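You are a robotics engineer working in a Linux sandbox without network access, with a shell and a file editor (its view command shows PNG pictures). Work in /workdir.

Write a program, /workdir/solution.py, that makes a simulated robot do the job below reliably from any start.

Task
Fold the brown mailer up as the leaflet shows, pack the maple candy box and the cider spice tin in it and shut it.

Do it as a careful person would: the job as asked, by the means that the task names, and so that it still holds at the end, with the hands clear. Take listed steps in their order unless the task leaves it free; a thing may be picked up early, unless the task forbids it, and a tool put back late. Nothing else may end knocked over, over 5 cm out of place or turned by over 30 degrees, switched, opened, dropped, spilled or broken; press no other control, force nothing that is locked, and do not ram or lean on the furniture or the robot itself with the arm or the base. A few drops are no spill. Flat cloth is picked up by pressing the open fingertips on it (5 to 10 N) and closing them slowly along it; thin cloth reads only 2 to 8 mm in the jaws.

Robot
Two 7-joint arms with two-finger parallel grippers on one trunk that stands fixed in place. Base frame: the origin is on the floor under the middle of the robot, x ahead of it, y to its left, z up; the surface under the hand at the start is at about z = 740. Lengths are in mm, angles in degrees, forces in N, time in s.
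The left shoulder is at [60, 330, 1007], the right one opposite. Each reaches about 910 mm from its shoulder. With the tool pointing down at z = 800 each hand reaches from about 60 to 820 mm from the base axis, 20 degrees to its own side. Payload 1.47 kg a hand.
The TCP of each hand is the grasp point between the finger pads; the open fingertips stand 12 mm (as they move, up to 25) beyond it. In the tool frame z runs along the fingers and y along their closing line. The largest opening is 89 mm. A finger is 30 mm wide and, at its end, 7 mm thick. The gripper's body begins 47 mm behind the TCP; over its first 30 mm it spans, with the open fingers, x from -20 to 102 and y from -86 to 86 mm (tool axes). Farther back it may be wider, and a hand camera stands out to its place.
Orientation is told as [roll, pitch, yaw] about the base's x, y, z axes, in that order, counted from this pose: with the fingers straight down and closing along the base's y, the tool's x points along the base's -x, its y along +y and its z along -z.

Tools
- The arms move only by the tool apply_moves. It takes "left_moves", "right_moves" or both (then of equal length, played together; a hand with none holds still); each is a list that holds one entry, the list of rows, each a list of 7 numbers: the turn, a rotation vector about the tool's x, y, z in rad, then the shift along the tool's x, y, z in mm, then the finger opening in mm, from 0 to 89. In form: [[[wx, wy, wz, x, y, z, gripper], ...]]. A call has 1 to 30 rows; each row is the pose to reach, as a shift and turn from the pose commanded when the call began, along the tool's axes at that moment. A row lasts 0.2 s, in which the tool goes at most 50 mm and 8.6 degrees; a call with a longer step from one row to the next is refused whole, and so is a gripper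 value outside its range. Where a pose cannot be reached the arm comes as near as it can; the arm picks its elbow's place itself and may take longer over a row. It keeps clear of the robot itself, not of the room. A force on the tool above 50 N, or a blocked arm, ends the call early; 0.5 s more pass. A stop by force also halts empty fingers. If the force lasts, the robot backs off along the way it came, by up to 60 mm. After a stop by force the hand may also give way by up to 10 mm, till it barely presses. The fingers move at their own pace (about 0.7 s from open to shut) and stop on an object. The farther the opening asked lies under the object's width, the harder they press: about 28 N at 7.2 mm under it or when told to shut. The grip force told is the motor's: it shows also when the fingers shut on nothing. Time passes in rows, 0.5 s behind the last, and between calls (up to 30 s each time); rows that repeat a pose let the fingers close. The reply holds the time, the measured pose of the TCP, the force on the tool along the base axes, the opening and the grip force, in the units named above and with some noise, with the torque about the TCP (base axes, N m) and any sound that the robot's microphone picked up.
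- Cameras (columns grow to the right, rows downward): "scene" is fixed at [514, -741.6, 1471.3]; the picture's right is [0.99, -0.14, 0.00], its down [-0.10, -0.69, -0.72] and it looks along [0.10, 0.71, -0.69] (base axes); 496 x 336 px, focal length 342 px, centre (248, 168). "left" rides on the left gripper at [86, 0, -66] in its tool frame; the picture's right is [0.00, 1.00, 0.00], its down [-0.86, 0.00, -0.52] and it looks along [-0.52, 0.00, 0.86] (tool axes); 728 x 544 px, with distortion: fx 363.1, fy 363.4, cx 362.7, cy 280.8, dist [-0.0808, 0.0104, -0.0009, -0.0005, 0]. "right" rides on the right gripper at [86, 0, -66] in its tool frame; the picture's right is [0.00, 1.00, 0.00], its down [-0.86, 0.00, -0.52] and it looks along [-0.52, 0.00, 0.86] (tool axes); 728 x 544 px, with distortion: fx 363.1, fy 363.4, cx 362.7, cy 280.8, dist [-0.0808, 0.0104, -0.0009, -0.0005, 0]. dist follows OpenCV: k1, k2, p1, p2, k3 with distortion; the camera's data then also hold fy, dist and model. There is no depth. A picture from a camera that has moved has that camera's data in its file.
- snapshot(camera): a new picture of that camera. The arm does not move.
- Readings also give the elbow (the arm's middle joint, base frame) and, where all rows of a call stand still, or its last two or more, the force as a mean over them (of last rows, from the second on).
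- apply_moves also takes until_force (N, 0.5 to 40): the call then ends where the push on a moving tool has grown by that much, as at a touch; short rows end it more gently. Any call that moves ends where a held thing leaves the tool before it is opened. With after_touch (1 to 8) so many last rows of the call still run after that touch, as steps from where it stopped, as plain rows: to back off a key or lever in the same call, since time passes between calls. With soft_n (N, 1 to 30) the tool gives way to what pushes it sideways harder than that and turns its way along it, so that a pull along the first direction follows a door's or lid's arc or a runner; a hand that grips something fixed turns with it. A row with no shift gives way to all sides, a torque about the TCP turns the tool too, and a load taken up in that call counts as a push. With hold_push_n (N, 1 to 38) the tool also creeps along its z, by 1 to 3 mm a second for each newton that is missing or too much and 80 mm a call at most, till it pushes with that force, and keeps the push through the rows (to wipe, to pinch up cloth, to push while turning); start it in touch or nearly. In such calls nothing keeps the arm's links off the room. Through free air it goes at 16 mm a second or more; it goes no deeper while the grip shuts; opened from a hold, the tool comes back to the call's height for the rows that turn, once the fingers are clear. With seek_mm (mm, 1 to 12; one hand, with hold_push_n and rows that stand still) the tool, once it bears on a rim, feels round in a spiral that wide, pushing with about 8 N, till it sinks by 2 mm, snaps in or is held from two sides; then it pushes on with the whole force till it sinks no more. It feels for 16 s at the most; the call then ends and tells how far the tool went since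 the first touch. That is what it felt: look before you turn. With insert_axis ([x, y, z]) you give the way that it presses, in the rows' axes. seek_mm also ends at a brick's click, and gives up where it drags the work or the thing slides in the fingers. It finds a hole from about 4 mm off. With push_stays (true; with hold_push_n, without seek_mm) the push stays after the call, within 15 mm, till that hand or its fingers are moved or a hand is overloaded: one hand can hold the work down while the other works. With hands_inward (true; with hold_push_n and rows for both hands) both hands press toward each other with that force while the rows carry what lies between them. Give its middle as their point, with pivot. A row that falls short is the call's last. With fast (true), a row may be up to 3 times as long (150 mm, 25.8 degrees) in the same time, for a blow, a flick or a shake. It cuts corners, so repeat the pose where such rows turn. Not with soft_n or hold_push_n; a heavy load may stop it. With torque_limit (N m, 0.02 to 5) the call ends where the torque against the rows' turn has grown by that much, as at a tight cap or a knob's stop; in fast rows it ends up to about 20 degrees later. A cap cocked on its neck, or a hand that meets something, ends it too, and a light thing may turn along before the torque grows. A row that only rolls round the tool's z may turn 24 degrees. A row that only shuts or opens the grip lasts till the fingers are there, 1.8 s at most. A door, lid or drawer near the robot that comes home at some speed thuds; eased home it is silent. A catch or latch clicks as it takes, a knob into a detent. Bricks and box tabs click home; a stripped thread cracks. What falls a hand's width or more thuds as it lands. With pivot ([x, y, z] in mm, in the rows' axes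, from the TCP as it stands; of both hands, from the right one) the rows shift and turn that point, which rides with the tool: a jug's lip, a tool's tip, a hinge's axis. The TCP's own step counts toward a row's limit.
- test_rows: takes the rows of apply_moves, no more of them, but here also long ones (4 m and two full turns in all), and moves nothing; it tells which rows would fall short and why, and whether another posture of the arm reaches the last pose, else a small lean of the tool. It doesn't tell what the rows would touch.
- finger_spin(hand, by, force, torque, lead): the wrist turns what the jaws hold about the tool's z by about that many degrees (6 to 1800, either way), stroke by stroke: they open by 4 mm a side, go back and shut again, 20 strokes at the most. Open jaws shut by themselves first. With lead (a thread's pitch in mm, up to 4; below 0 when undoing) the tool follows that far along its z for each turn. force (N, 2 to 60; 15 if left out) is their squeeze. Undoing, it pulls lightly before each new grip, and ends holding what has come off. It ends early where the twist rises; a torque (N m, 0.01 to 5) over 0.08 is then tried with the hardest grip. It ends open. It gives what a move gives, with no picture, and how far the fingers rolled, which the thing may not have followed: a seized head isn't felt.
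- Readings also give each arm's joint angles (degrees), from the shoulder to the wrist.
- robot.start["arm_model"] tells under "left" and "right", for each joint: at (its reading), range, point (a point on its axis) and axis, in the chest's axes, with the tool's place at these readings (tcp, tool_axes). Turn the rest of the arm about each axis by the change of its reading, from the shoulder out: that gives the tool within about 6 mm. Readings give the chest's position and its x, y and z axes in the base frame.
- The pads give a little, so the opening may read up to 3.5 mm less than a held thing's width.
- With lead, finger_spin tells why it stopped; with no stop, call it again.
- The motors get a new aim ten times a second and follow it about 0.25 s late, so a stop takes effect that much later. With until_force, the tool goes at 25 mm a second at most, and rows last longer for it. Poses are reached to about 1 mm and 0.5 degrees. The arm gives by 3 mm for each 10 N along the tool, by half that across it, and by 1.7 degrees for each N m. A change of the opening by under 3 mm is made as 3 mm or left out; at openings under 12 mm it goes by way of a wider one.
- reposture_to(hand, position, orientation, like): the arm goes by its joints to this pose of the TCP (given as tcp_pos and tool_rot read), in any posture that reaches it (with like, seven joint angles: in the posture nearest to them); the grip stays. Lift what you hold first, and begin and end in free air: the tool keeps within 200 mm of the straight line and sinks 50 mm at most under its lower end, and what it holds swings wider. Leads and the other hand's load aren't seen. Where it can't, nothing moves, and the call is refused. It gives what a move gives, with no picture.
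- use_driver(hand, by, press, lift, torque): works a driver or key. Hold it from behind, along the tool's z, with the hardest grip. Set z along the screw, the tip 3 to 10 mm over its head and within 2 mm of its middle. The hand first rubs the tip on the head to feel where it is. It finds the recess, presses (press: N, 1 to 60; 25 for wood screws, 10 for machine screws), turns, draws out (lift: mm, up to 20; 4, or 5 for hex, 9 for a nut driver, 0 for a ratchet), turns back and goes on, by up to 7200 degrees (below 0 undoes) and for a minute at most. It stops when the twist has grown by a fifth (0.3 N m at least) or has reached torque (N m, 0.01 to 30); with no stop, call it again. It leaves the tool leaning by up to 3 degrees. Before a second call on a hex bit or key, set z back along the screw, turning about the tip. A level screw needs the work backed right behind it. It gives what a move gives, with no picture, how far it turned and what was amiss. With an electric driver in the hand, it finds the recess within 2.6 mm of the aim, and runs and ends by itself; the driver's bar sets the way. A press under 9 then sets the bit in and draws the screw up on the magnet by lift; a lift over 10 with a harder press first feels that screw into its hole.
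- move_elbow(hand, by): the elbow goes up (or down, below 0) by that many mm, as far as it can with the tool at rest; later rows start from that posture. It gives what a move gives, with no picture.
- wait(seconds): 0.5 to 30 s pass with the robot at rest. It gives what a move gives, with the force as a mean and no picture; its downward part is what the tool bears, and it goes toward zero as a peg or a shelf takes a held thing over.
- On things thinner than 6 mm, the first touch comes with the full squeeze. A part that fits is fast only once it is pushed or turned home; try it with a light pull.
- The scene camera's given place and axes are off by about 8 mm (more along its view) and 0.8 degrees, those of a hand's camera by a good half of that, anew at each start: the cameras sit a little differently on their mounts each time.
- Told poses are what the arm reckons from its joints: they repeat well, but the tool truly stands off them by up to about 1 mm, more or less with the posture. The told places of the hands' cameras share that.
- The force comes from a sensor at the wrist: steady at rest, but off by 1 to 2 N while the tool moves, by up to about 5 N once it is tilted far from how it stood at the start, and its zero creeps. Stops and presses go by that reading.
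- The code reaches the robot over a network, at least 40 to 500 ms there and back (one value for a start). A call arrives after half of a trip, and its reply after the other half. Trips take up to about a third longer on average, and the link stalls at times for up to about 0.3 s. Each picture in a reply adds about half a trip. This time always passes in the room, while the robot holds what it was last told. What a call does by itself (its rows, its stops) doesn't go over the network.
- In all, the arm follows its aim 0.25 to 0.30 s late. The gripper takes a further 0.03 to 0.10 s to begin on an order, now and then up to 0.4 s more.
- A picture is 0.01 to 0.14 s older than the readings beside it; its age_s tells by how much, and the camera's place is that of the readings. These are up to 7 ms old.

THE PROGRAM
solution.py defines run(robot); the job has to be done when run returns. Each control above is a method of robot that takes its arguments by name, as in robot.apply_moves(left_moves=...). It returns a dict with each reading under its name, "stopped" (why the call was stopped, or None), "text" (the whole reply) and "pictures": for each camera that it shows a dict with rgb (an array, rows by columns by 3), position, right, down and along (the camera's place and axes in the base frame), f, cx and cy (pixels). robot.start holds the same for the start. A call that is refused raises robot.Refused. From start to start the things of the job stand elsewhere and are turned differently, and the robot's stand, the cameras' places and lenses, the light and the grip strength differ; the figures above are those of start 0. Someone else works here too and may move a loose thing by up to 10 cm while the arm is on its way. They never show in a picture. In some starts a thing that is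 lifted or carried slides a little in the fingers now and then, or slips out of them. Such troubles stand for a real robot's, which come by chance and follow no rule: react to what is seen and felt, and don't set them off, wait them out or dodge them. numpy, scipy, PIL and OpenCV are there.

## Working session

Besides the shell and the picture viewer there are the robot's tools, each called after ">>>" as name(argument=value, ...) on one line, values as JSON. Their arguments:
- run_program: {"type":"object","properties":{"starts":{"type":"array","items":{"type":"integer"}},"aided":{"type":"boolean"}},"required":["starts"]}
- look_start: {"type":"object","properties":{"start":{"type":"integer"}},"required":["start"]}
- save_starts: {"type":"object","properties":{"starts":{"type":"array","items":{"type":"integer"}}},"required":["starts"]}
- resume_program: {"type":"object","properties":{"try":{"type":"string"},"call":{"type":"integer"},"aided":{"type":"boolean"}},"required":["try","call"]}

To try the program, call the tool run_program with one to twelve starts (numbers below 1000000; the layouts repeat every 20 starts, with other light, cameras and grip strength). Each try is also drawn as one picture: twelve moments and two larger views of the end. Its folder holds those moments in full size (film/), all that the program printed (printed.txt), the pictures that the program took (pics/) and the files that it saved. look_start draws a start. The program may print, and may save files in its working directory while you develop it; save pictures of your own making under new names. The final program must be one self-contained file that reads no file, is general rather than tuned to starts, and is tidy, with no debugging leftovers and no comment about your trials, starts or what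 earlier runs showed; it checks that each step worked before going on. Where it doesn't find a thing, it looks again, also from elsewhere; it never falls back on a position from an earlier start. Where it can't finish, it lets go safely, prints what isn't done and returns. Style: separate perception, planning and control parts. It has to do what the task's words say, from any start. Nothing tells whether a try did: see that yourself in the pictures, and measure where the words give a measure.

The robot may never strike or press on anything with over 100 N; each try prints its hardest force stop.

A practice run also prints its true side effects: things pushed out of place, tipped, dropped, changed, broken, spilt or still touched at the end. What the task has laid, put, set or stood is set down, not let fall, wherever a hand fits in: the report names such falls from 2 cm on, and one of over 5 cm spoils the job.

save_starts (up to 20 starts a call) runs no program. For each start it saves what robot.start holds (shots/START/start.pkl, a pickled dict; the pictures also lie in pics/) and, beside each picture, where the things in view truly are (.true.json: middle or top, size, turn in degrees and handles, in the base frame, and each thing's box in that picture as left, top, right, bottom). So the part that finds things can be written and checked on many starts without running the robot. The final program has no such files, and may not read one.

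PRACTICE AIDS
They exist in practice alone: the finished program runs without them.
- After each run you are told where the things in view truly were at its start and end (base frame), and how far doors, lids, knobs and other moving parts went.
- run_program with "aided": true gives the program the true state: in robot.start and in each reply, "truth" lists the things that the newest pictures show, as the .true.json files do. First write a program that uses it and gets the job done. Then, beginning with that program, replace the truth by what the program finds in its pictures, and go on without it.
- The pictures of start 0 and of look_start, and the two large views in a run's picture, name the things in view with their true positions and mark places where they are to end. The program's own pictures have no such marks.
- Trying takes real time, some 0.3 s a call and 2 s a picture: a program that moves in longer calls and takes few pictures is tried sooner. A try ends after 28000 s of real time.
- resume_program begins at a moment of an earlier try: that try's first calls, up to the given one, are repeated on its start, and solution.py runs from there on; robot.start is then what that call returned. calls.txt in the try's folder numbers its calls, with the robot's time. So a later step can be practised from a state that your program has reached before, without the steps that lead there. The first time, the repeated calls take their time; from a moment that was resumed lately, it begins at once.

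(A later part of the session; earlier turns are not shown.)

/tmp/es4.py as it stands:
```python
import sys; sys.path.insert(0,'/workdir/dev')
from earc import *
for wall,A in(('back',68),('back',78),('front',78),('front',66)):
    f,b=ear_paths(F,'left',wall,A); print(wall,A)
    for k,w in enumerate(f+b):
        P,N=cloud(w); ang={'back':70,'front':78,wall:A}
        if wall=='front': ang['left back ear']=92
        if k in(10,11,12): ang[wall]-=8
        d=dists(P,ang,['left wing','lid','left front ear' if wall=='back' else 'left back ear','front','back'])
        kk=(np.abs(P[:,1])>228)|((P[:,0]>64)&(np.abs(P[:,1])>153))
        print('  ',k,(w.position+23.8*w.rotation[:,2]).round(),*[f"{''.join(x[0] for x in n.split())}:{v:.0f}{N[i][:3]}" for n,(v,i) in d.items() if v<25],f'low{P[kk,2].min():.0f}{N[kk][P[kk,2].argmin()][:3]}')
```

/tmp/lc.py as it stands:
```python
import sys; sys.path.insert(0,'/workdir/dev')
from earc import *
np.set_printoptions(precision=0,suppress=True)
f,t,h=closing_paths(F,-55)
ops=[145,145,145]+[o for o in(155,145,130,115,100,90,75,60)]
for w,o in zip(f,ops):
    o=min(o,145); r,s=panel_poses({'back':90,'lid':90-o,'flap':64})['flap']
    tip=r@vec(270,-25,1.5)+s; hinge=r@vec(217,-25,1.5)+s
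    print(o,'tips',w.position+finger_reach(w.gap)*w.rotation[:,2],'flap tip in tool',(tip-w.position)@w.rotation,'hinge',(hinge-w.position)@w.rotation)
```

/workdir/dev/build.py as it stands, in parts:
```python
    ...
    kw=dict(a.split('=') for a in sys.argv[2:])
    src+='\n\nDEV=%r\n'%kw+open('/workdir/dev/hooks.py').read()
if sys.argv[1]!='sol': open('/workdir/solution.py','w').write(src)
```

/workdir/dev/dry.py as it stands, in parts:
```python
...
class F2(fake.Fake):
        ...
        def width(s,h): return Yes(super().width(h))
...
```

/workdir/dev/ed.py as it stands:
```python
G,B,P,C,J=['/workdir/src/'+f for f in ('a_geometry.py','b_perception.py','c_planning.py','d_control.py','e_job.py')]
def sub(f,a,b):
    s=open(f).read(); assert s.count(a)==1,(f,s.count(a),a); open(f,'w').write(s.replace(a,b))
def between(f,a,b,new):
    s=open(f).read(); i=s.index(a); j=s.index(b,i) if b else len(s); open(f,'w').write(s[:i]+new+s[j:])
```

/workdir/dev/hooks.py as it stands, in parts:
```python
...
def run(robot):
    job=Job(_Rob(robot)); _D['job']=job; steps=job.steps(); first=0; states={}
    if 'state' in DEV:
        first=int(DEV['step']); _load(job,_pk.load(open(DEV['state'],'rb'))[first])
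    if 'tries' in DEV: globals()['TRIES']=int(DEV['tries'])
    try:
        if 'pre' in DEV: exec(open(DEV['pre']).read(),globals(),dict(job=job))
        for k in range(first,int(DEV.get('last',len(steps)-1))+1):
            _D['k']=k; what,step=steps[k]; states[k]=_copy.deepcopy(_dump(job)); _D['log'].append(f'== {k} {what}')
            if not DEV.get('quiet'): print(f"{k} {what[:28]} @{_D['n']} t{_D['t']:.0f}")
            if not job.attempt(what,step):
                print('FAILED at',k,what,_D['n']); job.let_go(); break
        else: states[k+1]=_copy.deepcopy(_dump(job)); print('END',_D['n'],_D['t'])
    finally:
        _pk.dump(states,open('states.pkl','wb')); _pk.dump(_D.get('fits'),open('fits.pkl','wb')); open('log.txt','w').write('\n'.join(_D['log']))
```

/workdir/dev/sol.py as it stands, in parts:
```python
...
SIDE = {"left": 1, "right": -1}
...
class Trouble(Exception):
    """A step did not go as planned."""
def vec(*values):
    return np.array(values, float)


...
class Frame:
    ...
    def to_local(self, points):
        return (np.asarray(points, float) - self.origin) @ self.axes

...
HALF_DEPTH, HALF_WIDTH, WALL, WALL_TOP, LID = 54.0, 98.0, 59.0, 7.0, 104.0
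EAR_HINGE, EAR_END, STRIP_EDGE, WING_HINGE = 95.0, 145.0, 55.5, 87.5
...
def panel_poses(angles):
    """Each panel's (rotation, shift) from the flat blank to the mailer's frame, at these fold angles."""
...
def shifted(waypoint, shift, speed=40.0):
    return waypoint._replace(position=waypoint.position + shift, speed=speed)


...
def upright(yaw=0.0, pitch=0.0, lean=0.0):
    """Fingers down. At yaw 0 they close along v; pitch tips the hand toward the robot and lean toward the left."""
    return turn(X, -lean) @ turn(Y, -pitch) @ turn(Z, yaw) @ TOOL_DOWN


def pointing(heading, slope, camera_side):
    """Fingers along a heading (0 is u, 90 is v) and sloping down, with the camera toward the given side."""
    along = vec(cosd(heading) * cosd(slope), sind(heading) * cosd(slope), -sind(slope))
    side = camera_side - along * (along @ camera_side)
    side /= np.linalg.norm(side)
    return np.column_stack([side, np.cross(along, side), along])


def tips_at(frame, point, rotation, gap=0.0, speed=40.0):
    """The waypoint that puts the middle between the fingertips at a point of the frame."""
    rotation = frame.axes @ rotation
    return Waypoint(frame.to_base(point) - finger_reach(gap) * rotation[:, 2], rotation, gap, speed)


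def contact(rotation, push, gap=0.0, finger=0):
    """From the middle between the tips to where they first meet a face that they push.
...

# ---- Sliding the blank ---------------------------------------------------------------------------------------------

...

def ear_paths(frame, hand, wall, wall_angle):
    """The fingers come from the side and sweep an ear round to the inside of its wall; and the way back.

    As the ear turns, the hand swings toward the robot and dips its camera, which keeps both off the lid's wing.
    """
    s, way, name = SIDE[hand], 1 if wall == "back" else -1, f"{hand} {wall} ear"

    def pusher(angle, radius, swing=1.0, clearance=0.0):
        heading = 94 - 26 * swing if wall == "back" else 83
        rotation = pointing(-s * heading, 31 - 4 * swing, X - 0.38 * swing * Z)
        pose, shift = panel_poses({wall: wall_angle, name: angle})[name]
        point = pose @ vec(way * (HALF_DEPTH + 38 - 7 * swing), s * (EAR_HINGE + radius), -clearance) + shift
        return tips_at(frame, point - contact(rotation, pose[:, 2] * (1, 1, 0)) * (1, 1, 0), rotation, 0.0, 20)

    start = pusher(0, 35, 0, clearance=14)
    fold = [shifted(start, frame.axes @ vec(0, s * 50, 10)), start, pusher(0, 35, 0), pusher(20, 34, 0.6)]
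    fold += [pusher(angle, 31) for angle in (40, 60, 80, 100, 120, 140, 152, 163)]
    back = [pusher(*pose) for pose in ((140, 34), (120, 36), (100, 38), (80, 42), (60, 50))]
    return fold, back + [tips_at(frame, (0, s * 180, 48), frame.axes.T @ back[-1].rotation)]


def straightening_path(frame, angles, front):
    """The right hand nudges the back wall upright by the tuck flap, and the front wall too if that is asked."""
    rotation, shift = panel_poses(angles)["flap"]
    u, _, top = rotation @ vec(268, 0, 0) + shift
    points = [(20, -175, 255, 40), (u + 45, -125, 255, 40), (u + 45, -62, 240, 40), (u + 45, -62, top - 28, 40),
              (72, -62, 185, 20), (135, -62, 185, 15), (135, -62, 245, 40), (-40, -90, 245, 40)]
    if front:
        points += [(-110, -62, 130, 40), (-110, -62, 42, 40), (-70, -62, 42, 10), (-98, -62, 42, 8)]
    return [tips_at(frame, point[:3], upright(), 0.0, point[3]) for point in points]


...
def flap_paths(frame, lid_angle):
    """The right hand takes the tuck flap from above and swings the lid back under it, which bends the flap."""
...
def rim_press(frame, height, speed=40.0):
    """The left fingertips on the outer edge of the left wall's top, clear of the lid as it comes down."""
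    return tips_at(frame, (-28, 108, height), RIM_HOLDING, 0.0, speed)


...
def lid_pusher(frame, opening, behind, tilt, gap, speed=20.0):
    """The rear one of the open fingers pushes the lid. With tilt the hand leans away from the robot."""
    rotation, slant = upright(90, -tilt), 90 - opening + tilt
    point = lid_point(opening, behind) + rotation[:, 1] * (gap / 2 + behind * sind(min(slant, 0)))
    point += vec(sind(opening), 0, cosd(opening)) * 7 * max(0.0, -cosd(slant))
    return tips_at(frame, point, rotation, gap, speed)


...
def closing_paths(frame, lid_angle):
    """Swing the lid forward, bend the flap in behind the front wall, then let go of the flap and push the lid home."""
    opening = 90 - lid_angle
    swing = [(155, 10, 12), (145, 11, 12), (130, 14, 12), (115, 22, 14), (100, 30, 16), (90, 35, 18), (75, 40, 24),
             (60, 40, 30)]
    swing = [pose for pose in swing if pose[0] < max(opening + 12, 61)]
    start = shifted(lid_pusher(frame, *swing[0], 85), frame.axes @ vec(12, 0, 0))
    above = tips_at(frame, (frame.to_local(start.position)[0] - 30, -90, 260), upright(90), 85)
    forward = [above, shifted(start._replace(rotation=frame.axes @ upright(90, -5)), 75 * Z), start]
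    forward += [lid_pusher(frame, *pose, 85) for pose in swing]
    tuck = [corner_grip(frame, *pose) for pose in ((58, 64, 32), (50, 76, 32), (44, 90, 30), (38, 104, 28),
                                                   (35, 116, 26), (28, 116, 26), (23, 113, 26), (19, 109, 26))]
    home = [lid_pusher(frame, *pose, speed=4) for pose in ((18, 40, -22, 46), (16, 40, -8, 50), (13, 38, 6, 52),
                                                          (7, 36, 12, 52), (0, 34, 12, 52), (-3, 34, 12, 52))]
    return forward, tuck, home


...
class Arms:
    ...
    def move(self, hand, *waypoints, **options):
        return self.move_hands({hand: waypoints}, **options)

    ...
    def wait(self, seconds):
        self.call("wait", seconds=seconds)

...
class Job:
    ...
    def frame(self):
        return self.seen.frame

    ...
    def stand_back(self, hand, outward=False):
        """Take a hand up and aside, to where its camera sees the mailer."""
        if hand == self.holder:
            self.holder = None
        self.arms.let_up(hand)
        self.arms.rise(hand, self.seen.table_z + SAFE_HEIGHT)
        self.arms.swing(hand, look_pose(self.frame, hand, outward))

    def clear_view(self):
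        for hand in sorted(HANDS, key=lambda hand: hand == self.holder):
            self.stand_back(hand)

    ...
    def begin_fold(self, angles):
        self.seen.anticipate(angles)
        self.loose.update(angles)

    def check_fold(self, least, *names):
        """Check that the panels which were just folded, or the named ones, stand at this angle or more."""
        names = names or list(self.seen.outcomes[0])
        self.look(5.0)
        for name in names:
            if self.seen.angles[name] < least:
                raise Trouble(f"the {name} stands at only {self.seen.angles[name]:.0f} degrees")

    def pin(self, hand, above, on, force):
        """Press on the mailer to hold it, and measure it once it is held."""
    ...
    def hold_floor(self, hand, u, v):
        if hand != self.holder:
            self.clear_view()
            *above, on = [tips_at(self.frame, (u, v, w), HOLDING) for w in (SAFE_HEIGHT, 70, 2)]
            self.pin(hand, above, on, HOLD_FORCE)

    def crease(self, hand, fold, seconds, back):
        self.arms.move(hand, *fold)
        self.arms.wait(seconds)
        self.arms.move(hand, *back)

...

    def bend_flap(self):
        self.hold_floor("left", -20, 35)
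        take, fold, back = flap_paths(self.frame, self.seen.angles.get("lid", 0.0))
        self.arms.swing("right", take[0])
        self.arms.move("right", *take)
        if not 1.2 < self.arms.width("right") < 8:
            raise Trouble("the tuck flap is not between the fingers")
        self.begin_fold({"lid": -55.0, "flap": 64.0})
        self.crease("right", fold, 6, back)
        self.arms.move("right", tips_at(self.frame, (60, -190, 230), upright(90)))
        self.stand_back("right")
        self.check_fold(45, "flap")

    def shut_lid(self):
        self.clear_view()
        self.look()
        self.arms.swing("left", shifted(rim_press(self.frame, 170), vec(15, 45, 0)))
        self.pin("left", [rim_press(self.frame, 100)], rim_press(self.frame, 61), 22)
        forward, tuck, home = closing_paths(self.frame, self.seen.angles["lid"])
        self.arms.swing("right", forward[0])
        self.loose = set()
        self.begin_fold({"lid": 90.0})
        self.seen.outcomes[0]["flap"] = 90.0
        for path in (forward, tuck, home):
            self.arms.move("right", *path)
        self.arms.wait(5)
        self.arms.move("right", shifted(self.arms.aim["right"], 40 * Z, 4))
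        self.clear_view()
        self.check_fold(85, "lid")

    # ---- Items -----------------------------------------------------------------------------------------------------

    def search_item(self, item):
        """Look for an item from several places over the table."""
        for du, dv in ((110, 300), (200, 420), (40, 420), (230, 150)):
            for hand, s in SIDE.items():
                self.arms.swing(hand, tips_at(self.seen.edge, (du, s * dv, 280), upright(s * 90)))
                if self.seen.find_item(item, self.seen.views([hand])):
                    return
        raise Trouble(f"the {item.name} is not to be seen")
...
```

```bash
cd /workdir; cat > /tmp/e.py <<'EOF'
import sys; sys.path.insert(0,'/workdir/dev')
from ed import *
between(P,'def ear_paths(','def straightening_path','''def ear_paths(frame, hand, wall, wall_angle):
    """The fingers come from the side and sweep an ear round to the inside of its wall; and the way back.

    At first the wall gives way to the push. As the ear turns, the hand swings toward the robot and dips its camera,
    which keeps both off the lid's wing.
    """
    s, way, name = SIDE[hand], 1 if wall == "back" else -1, f"{hand} {wall} ear"

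    def pusher(angle, radius, give=0.0, swing=1.0, clearance=0.0):
        heading = 94 - 26 * swing if wall == "back" else 84
        rotation = pointing(-s * heading, 31 - 4 * swing, X - 0.38 * swing * Z)
        pose, shift = panel_poses({wall: wall_angle + give, name: angle})[name]
        point = pose @ vec(way * (HALF_DEPTH + 36 - 5 * swing), s * (EAR_HINGE + radius), -clearance) + shift
        return tips_at(frame, point - contact(rotation, pose[:, 2] * (1, 1, 0)) * (1, 1, 0), rotation, 0.0, 15)

    start = pusher(0, 39, 0, 0, clearance=14)
    fold = [shifted(start, frame.axes @ vec(0, s * 50, 10)), start]
    fold += [pusher(*pose) for pose in ((0, 39, 0, 0), (20, 39, 12, 0.6), (40, 39, 14), (60, 38, 12), (80, 35, 6),
                                        (100, 32), (120, 31), (140, 31), (152, 31), (163, 31))]
    back = [pusher(*pose) for pose in ((140, 34), (120, 36), (100, 38), (80, 42), (60, 50))]
    return fold, back + [tips_at(frame, (0, s * 180, 48), frame.axes.T @ back[-1].rotation)]


''')
between(P,'    opening = 90 - lid_angle\n','    tuck = [corner_grip','''    opening = 90 - lid_angle
    swing = [(150, 9, 22, 58), (145, 11, 22, 58), (130, 13, 21, 62), (115, 19, 19, 70), (100, 28, 18, 80),
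             (90, 35, 19, 85), (75, 40, 24, 85), (60, 40, 30, 85)]
    swing = [lid_pusher(frame, *pose) for pose in swing if pose[0] < max(opening + 12, 61)]
    start = shifted(swing[0], frame.axes @ vec(10, 0, 0), 20)
    above = tips_at(frame, (frame.to_local(start.position)[0] - 30, -90, 260), upright(90), start.gap)
    forward = [above, shifted(start._replace(rotation=frame.axes @ upright(90, -8)), 70 * Z), start, *swing]
''')
sub(P,'''# ---- Sliding the blank ---''','''def profile_pose(frame):
    """The right hand's camera sees the box from its side, low down, against the table."""
    return tips_at(frame, (-40, -235, 85), upright(-90, 0, -72))


# ---- Sliding the blank ---''')
between(J,'    def bend_flap(','    # ---- Items','''    def bend_flap(self):
        self.hold_floor("left", -20, 35)
        self.crease_flap()

    def crease_flap(self):
        take, fold, back = flap_paths(self.frame, self.seen.angles.get("lid", 0.0))
        self.arms.swing("right", take[0])
        self.arms.move("right", *take)
        if not 1.2 < self.arms.width("right") < 8:
            raise Trouble("the tuck flap is not between the fingers")
        self.begin_fold({"lid": -55.0, "flap": 64.0})
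        self.crease("right", fold, 6, back)
        self.arms.move("right", tips_at(self.frame, (60, -190, 230), upright(90)))
        self.stand_back("right")
        self.check_fold(45, "flap")

    def shut_lid(self):
        arms = self.arms
        self.clear_view()
        arms.swing("left", shifted(rim_press(self.frame, 170), vec(15, 45, 0)))
        self.pin("left", [rim_press(self.frame, 100)], rim_press(self.frame, 61), 22)
        if self.seen.angles["flap"] < 45:
            self.crease_flap()
        forward, tuck, home = closing_paths(self.frame, self.seen.angles["lid"])
        arms.swing("right", forward[0])
        self.loose = {"lid", "flap"}
        self.seen.outcomes = [{"lid": lid, "flap": flap} for lid, flap in
                              ((90, 90), (72, 90), (50, 70), (50, 20), (50, -30), (15, 64), (15, 0), (-40, 64))]
        for path in (forward, tuck, home):
            arms.move("right", *path)
        arms.wait(5)
        arms.move("right", shifted(arms.aim["right"], 40 * Z, 4))
        self.clear_view()
        arms.swing("right", shifted(profile_pose(self.frame), 90 * Z))
        arms.move("right", profile_pose(self.frame))
        self.check_fold(84, "lid")
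        self.stand_back("right")

''')
s=open('/workdir/dev/hooks.py').read()
s=s.replace("first=0; states={}","first=k=0; states={}")
open('/workdir/dev/hooks.py','w').write(s)
EOF
python3 /tmp/e.py; sed -i 's/^ops=.*/ops=[145,145,145]+[o for o in(150,145,130,115,100,90,75,60)]/' /tmp/lc.py; python3 /tmp/lc.py; sed -i 's/if k in(10,11,12): ang\[wall\]-=8/ang[wall]+={2:4,3:14,4:17,5:14,6:8,10:-8,11:-12,12:-8}.get(k,0)/' /tmp/es4.py; python3 /tmp/es4.py | awk '/^front 66/{exit} 1'; cd dev; python3 dry.py 0,3 | grep -E "ears|start|shut"
```

```text
145 tips [103. -90. 260.] flap tip in tool [-65. -28. 108.] hinge [-65. -36. 161.]
145 tips [130. -25. 184.] flap tip in tool [ 0. -2. 32.] hinge [  0. -18.  83.]
145 tips [125. -25. 115.] flap tip in tool [  0.  16. -34.] hinge [  0. -11.  11.]
145 tips [115. -25. 115.] flap tip in tool [  0.   7. -38.] hinge [  0. -20.   7.]
145 tips [110. -25. 121.] flap tip in tool [  0.  -0. -35.] hinge [  0. -28.  11.]
130 tips [ 89. -25. 139.] flap tip in tool [  0.   8. -30.] hinge [  0. -30.   7.]
115 tips [ 60. -25. 148.] flap tip in tool [  0.  11. -29.] hinge [ -0. -34.  -1.]
100 tips [ 31. -25. 147.] flap tip in tool [  0.  16. -29.] hinge [ -0. -35. -13.]
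90 tips [ 15. -25. 143.] flap tip in tool [  0.  23. -26.] hinge [  0. -30. -20.]
75 tips [  0. -25. 140.] flap tip in tool [ 0. 35. -5.] hinge [  0. -16. -17.]
60 tips [-14. -25. 138.] flap tip in tool [ 0. 37. 24.] hinge [ 0. -7. -6.]
back 68
   0 [ 97. 182.  39.] low32bar
   1 [ 97. 132.  29.] low28knu
   2 [ 84. 132.  34.] lw:24knu low33knu
   3 [ 63. 134.  36.] low32bar
   4 [ 48. 132.  36.] low39bod
   5 [ 40. 123.  38.] low43bod
   6 [ 41. 112.  41.] b:21pad low46cam
   7 [ 47. 100.  42.] b:11pad l:17pad lw:21pad low48cam
   8 [38. 83. 41.] b:15pad l:24pad lw:25pad low46cam
   9 [31. 68. 38.] b:21pad lfe:22bod low44cam
   10 [35. 64. 36.] b:18pad lfe:24bod low42cam
   11 [40. 62. 34.] b:14pad low40cam
   12 [29. 66. 39.] lfe:20bod low44cam
   13 [34. 81. 42.] b:19pad low48cam
   14 [42. 99. 44.] b:15pad l:20pad lw:24pad low50cam
   15 [ 38. 113.  46.] low51cam
   16 [ 39. 129.  46.] low50bod
   17 [  0. 180.  48.] low41knu
back 78
   0 [ 91. 182.  43.] low36bar
   1 [ 91. 132.  33.] low32knu
   2 [ 78. 132.  36.] low35knu
   3 [ 57. 134.  34.] low34pad
   4 [ 42. 132.  32.] low36bod
   5 [ 34. 123.  33.] low38bod
   6 [ 34. 112.  36.] b:20pad low42cam
   7 [ 40. 100.  38.] b:10pad l:18pad lw:22bar low44cam
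   8 [18. 77. 38.] lfe:19bod low43cam
   9 [24. 68. 36.] b:20pad lfe:16bod low42cam
   10 [29. 64. 35.] b:20pad lfe:18bod low41cam
   11 [35. 62. 34.] b:16pad lfe:22bod low40cam
   12 [22. 66. 37.] lfe:14bod low42cam
   13 [14. 74. 38.] lfe:16bod low44cam
   14 [34. 99. 40.] b:14pad l:21pad low45cam
   15 [ 31. 113.  40.] low46cam
   16 [ 31. 129.  41.] low45bod
   17 [  0. 180.  48.] low41knu
front 78
   0 [-91. 181.  43.] low42knu
   1 [-91. 131.  33.] low46knu
   2 [-78. 131.  36.] low49knu
   3 [-58. 131.  34.] low42bod
   4 [-45. 125.  32.] f:23pad low32cam
   5 [-38. 115.  33.] f:12pad low36bod
   6 [-11. 109.  36.] lbe:17pad low32cam
   7 [-18.  97.  38.] lbe:14pad low35cam
   8 [-22.  87.  38.] f:21pad lbe:17pad low43cam
   9 [-26.  76.  36.] f:17pad lbe:23pad low51cam
   10 [-30.  71.  35.] f:16pad low59cam
   11 [-33.  63.  34.] f:14knu low65bod
   12 [-24.  73.  37.] f:23pad lbe:22pad low42cam
   13 [-17.  85.  38.] lbe:14pad low35cam
   14 [-12.  96.  40.] lbe:9pad low36cam
   15 [ -8. 110.  40.] lbe:17pad low37cam
   16 [-35. 121.  41.] f:24pad low41cam
   17 [  0. 180.  48.] low41knu
start 0 goal [467. -10.] t=529 calls=258 pics=62
   fold in the left ears: lid 16 #52 left pad1 bw77 tip[ 43. 100.  40.]
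   fold in the left ears: left wing 19 #52 left bar1 bw77 tip[ 43. 100.  40.]
   fold in the right ears: lid 8 #61 right box bw77 tip[ 24. -42.  10.]
   fold in the right ears: right wing 19 #71 right bar-1 bw77 tip[  43. -100.   40.]
   shut the lid: MISS -361 #244 right
   shut the lid: joint 1 #243 right J4
   shut the lid: table -37 #248 right knuckle-1
   shut the lid: swing -1 #248 right flap
start 3 goal [417. -10.] t=548 calls=272 pics=65
   fold in the left ears: lid 16 #66 left pad1 bw77 tip[ 43. 100.  40.]
   fold in the left ears: left wing 19 #66 left bar1 bw77 tip[ 43. 100.  40.]
   fold in the right ears: lid 8 #75 right box bw77 tip[ 24. -42.  10.]
   fold in the right ears: right wing 19 #85 right bar-1 bw77 tip[  43. -100.   40.]
```

```bash
cd /workdir; wc -l src/*
```

```text
  141 src/a_geometry.py
  446 src/b_perception.py
  414 src/c_planning.py
  213 src/d_control.py
  481 src/e_job.py
 1695 total
```

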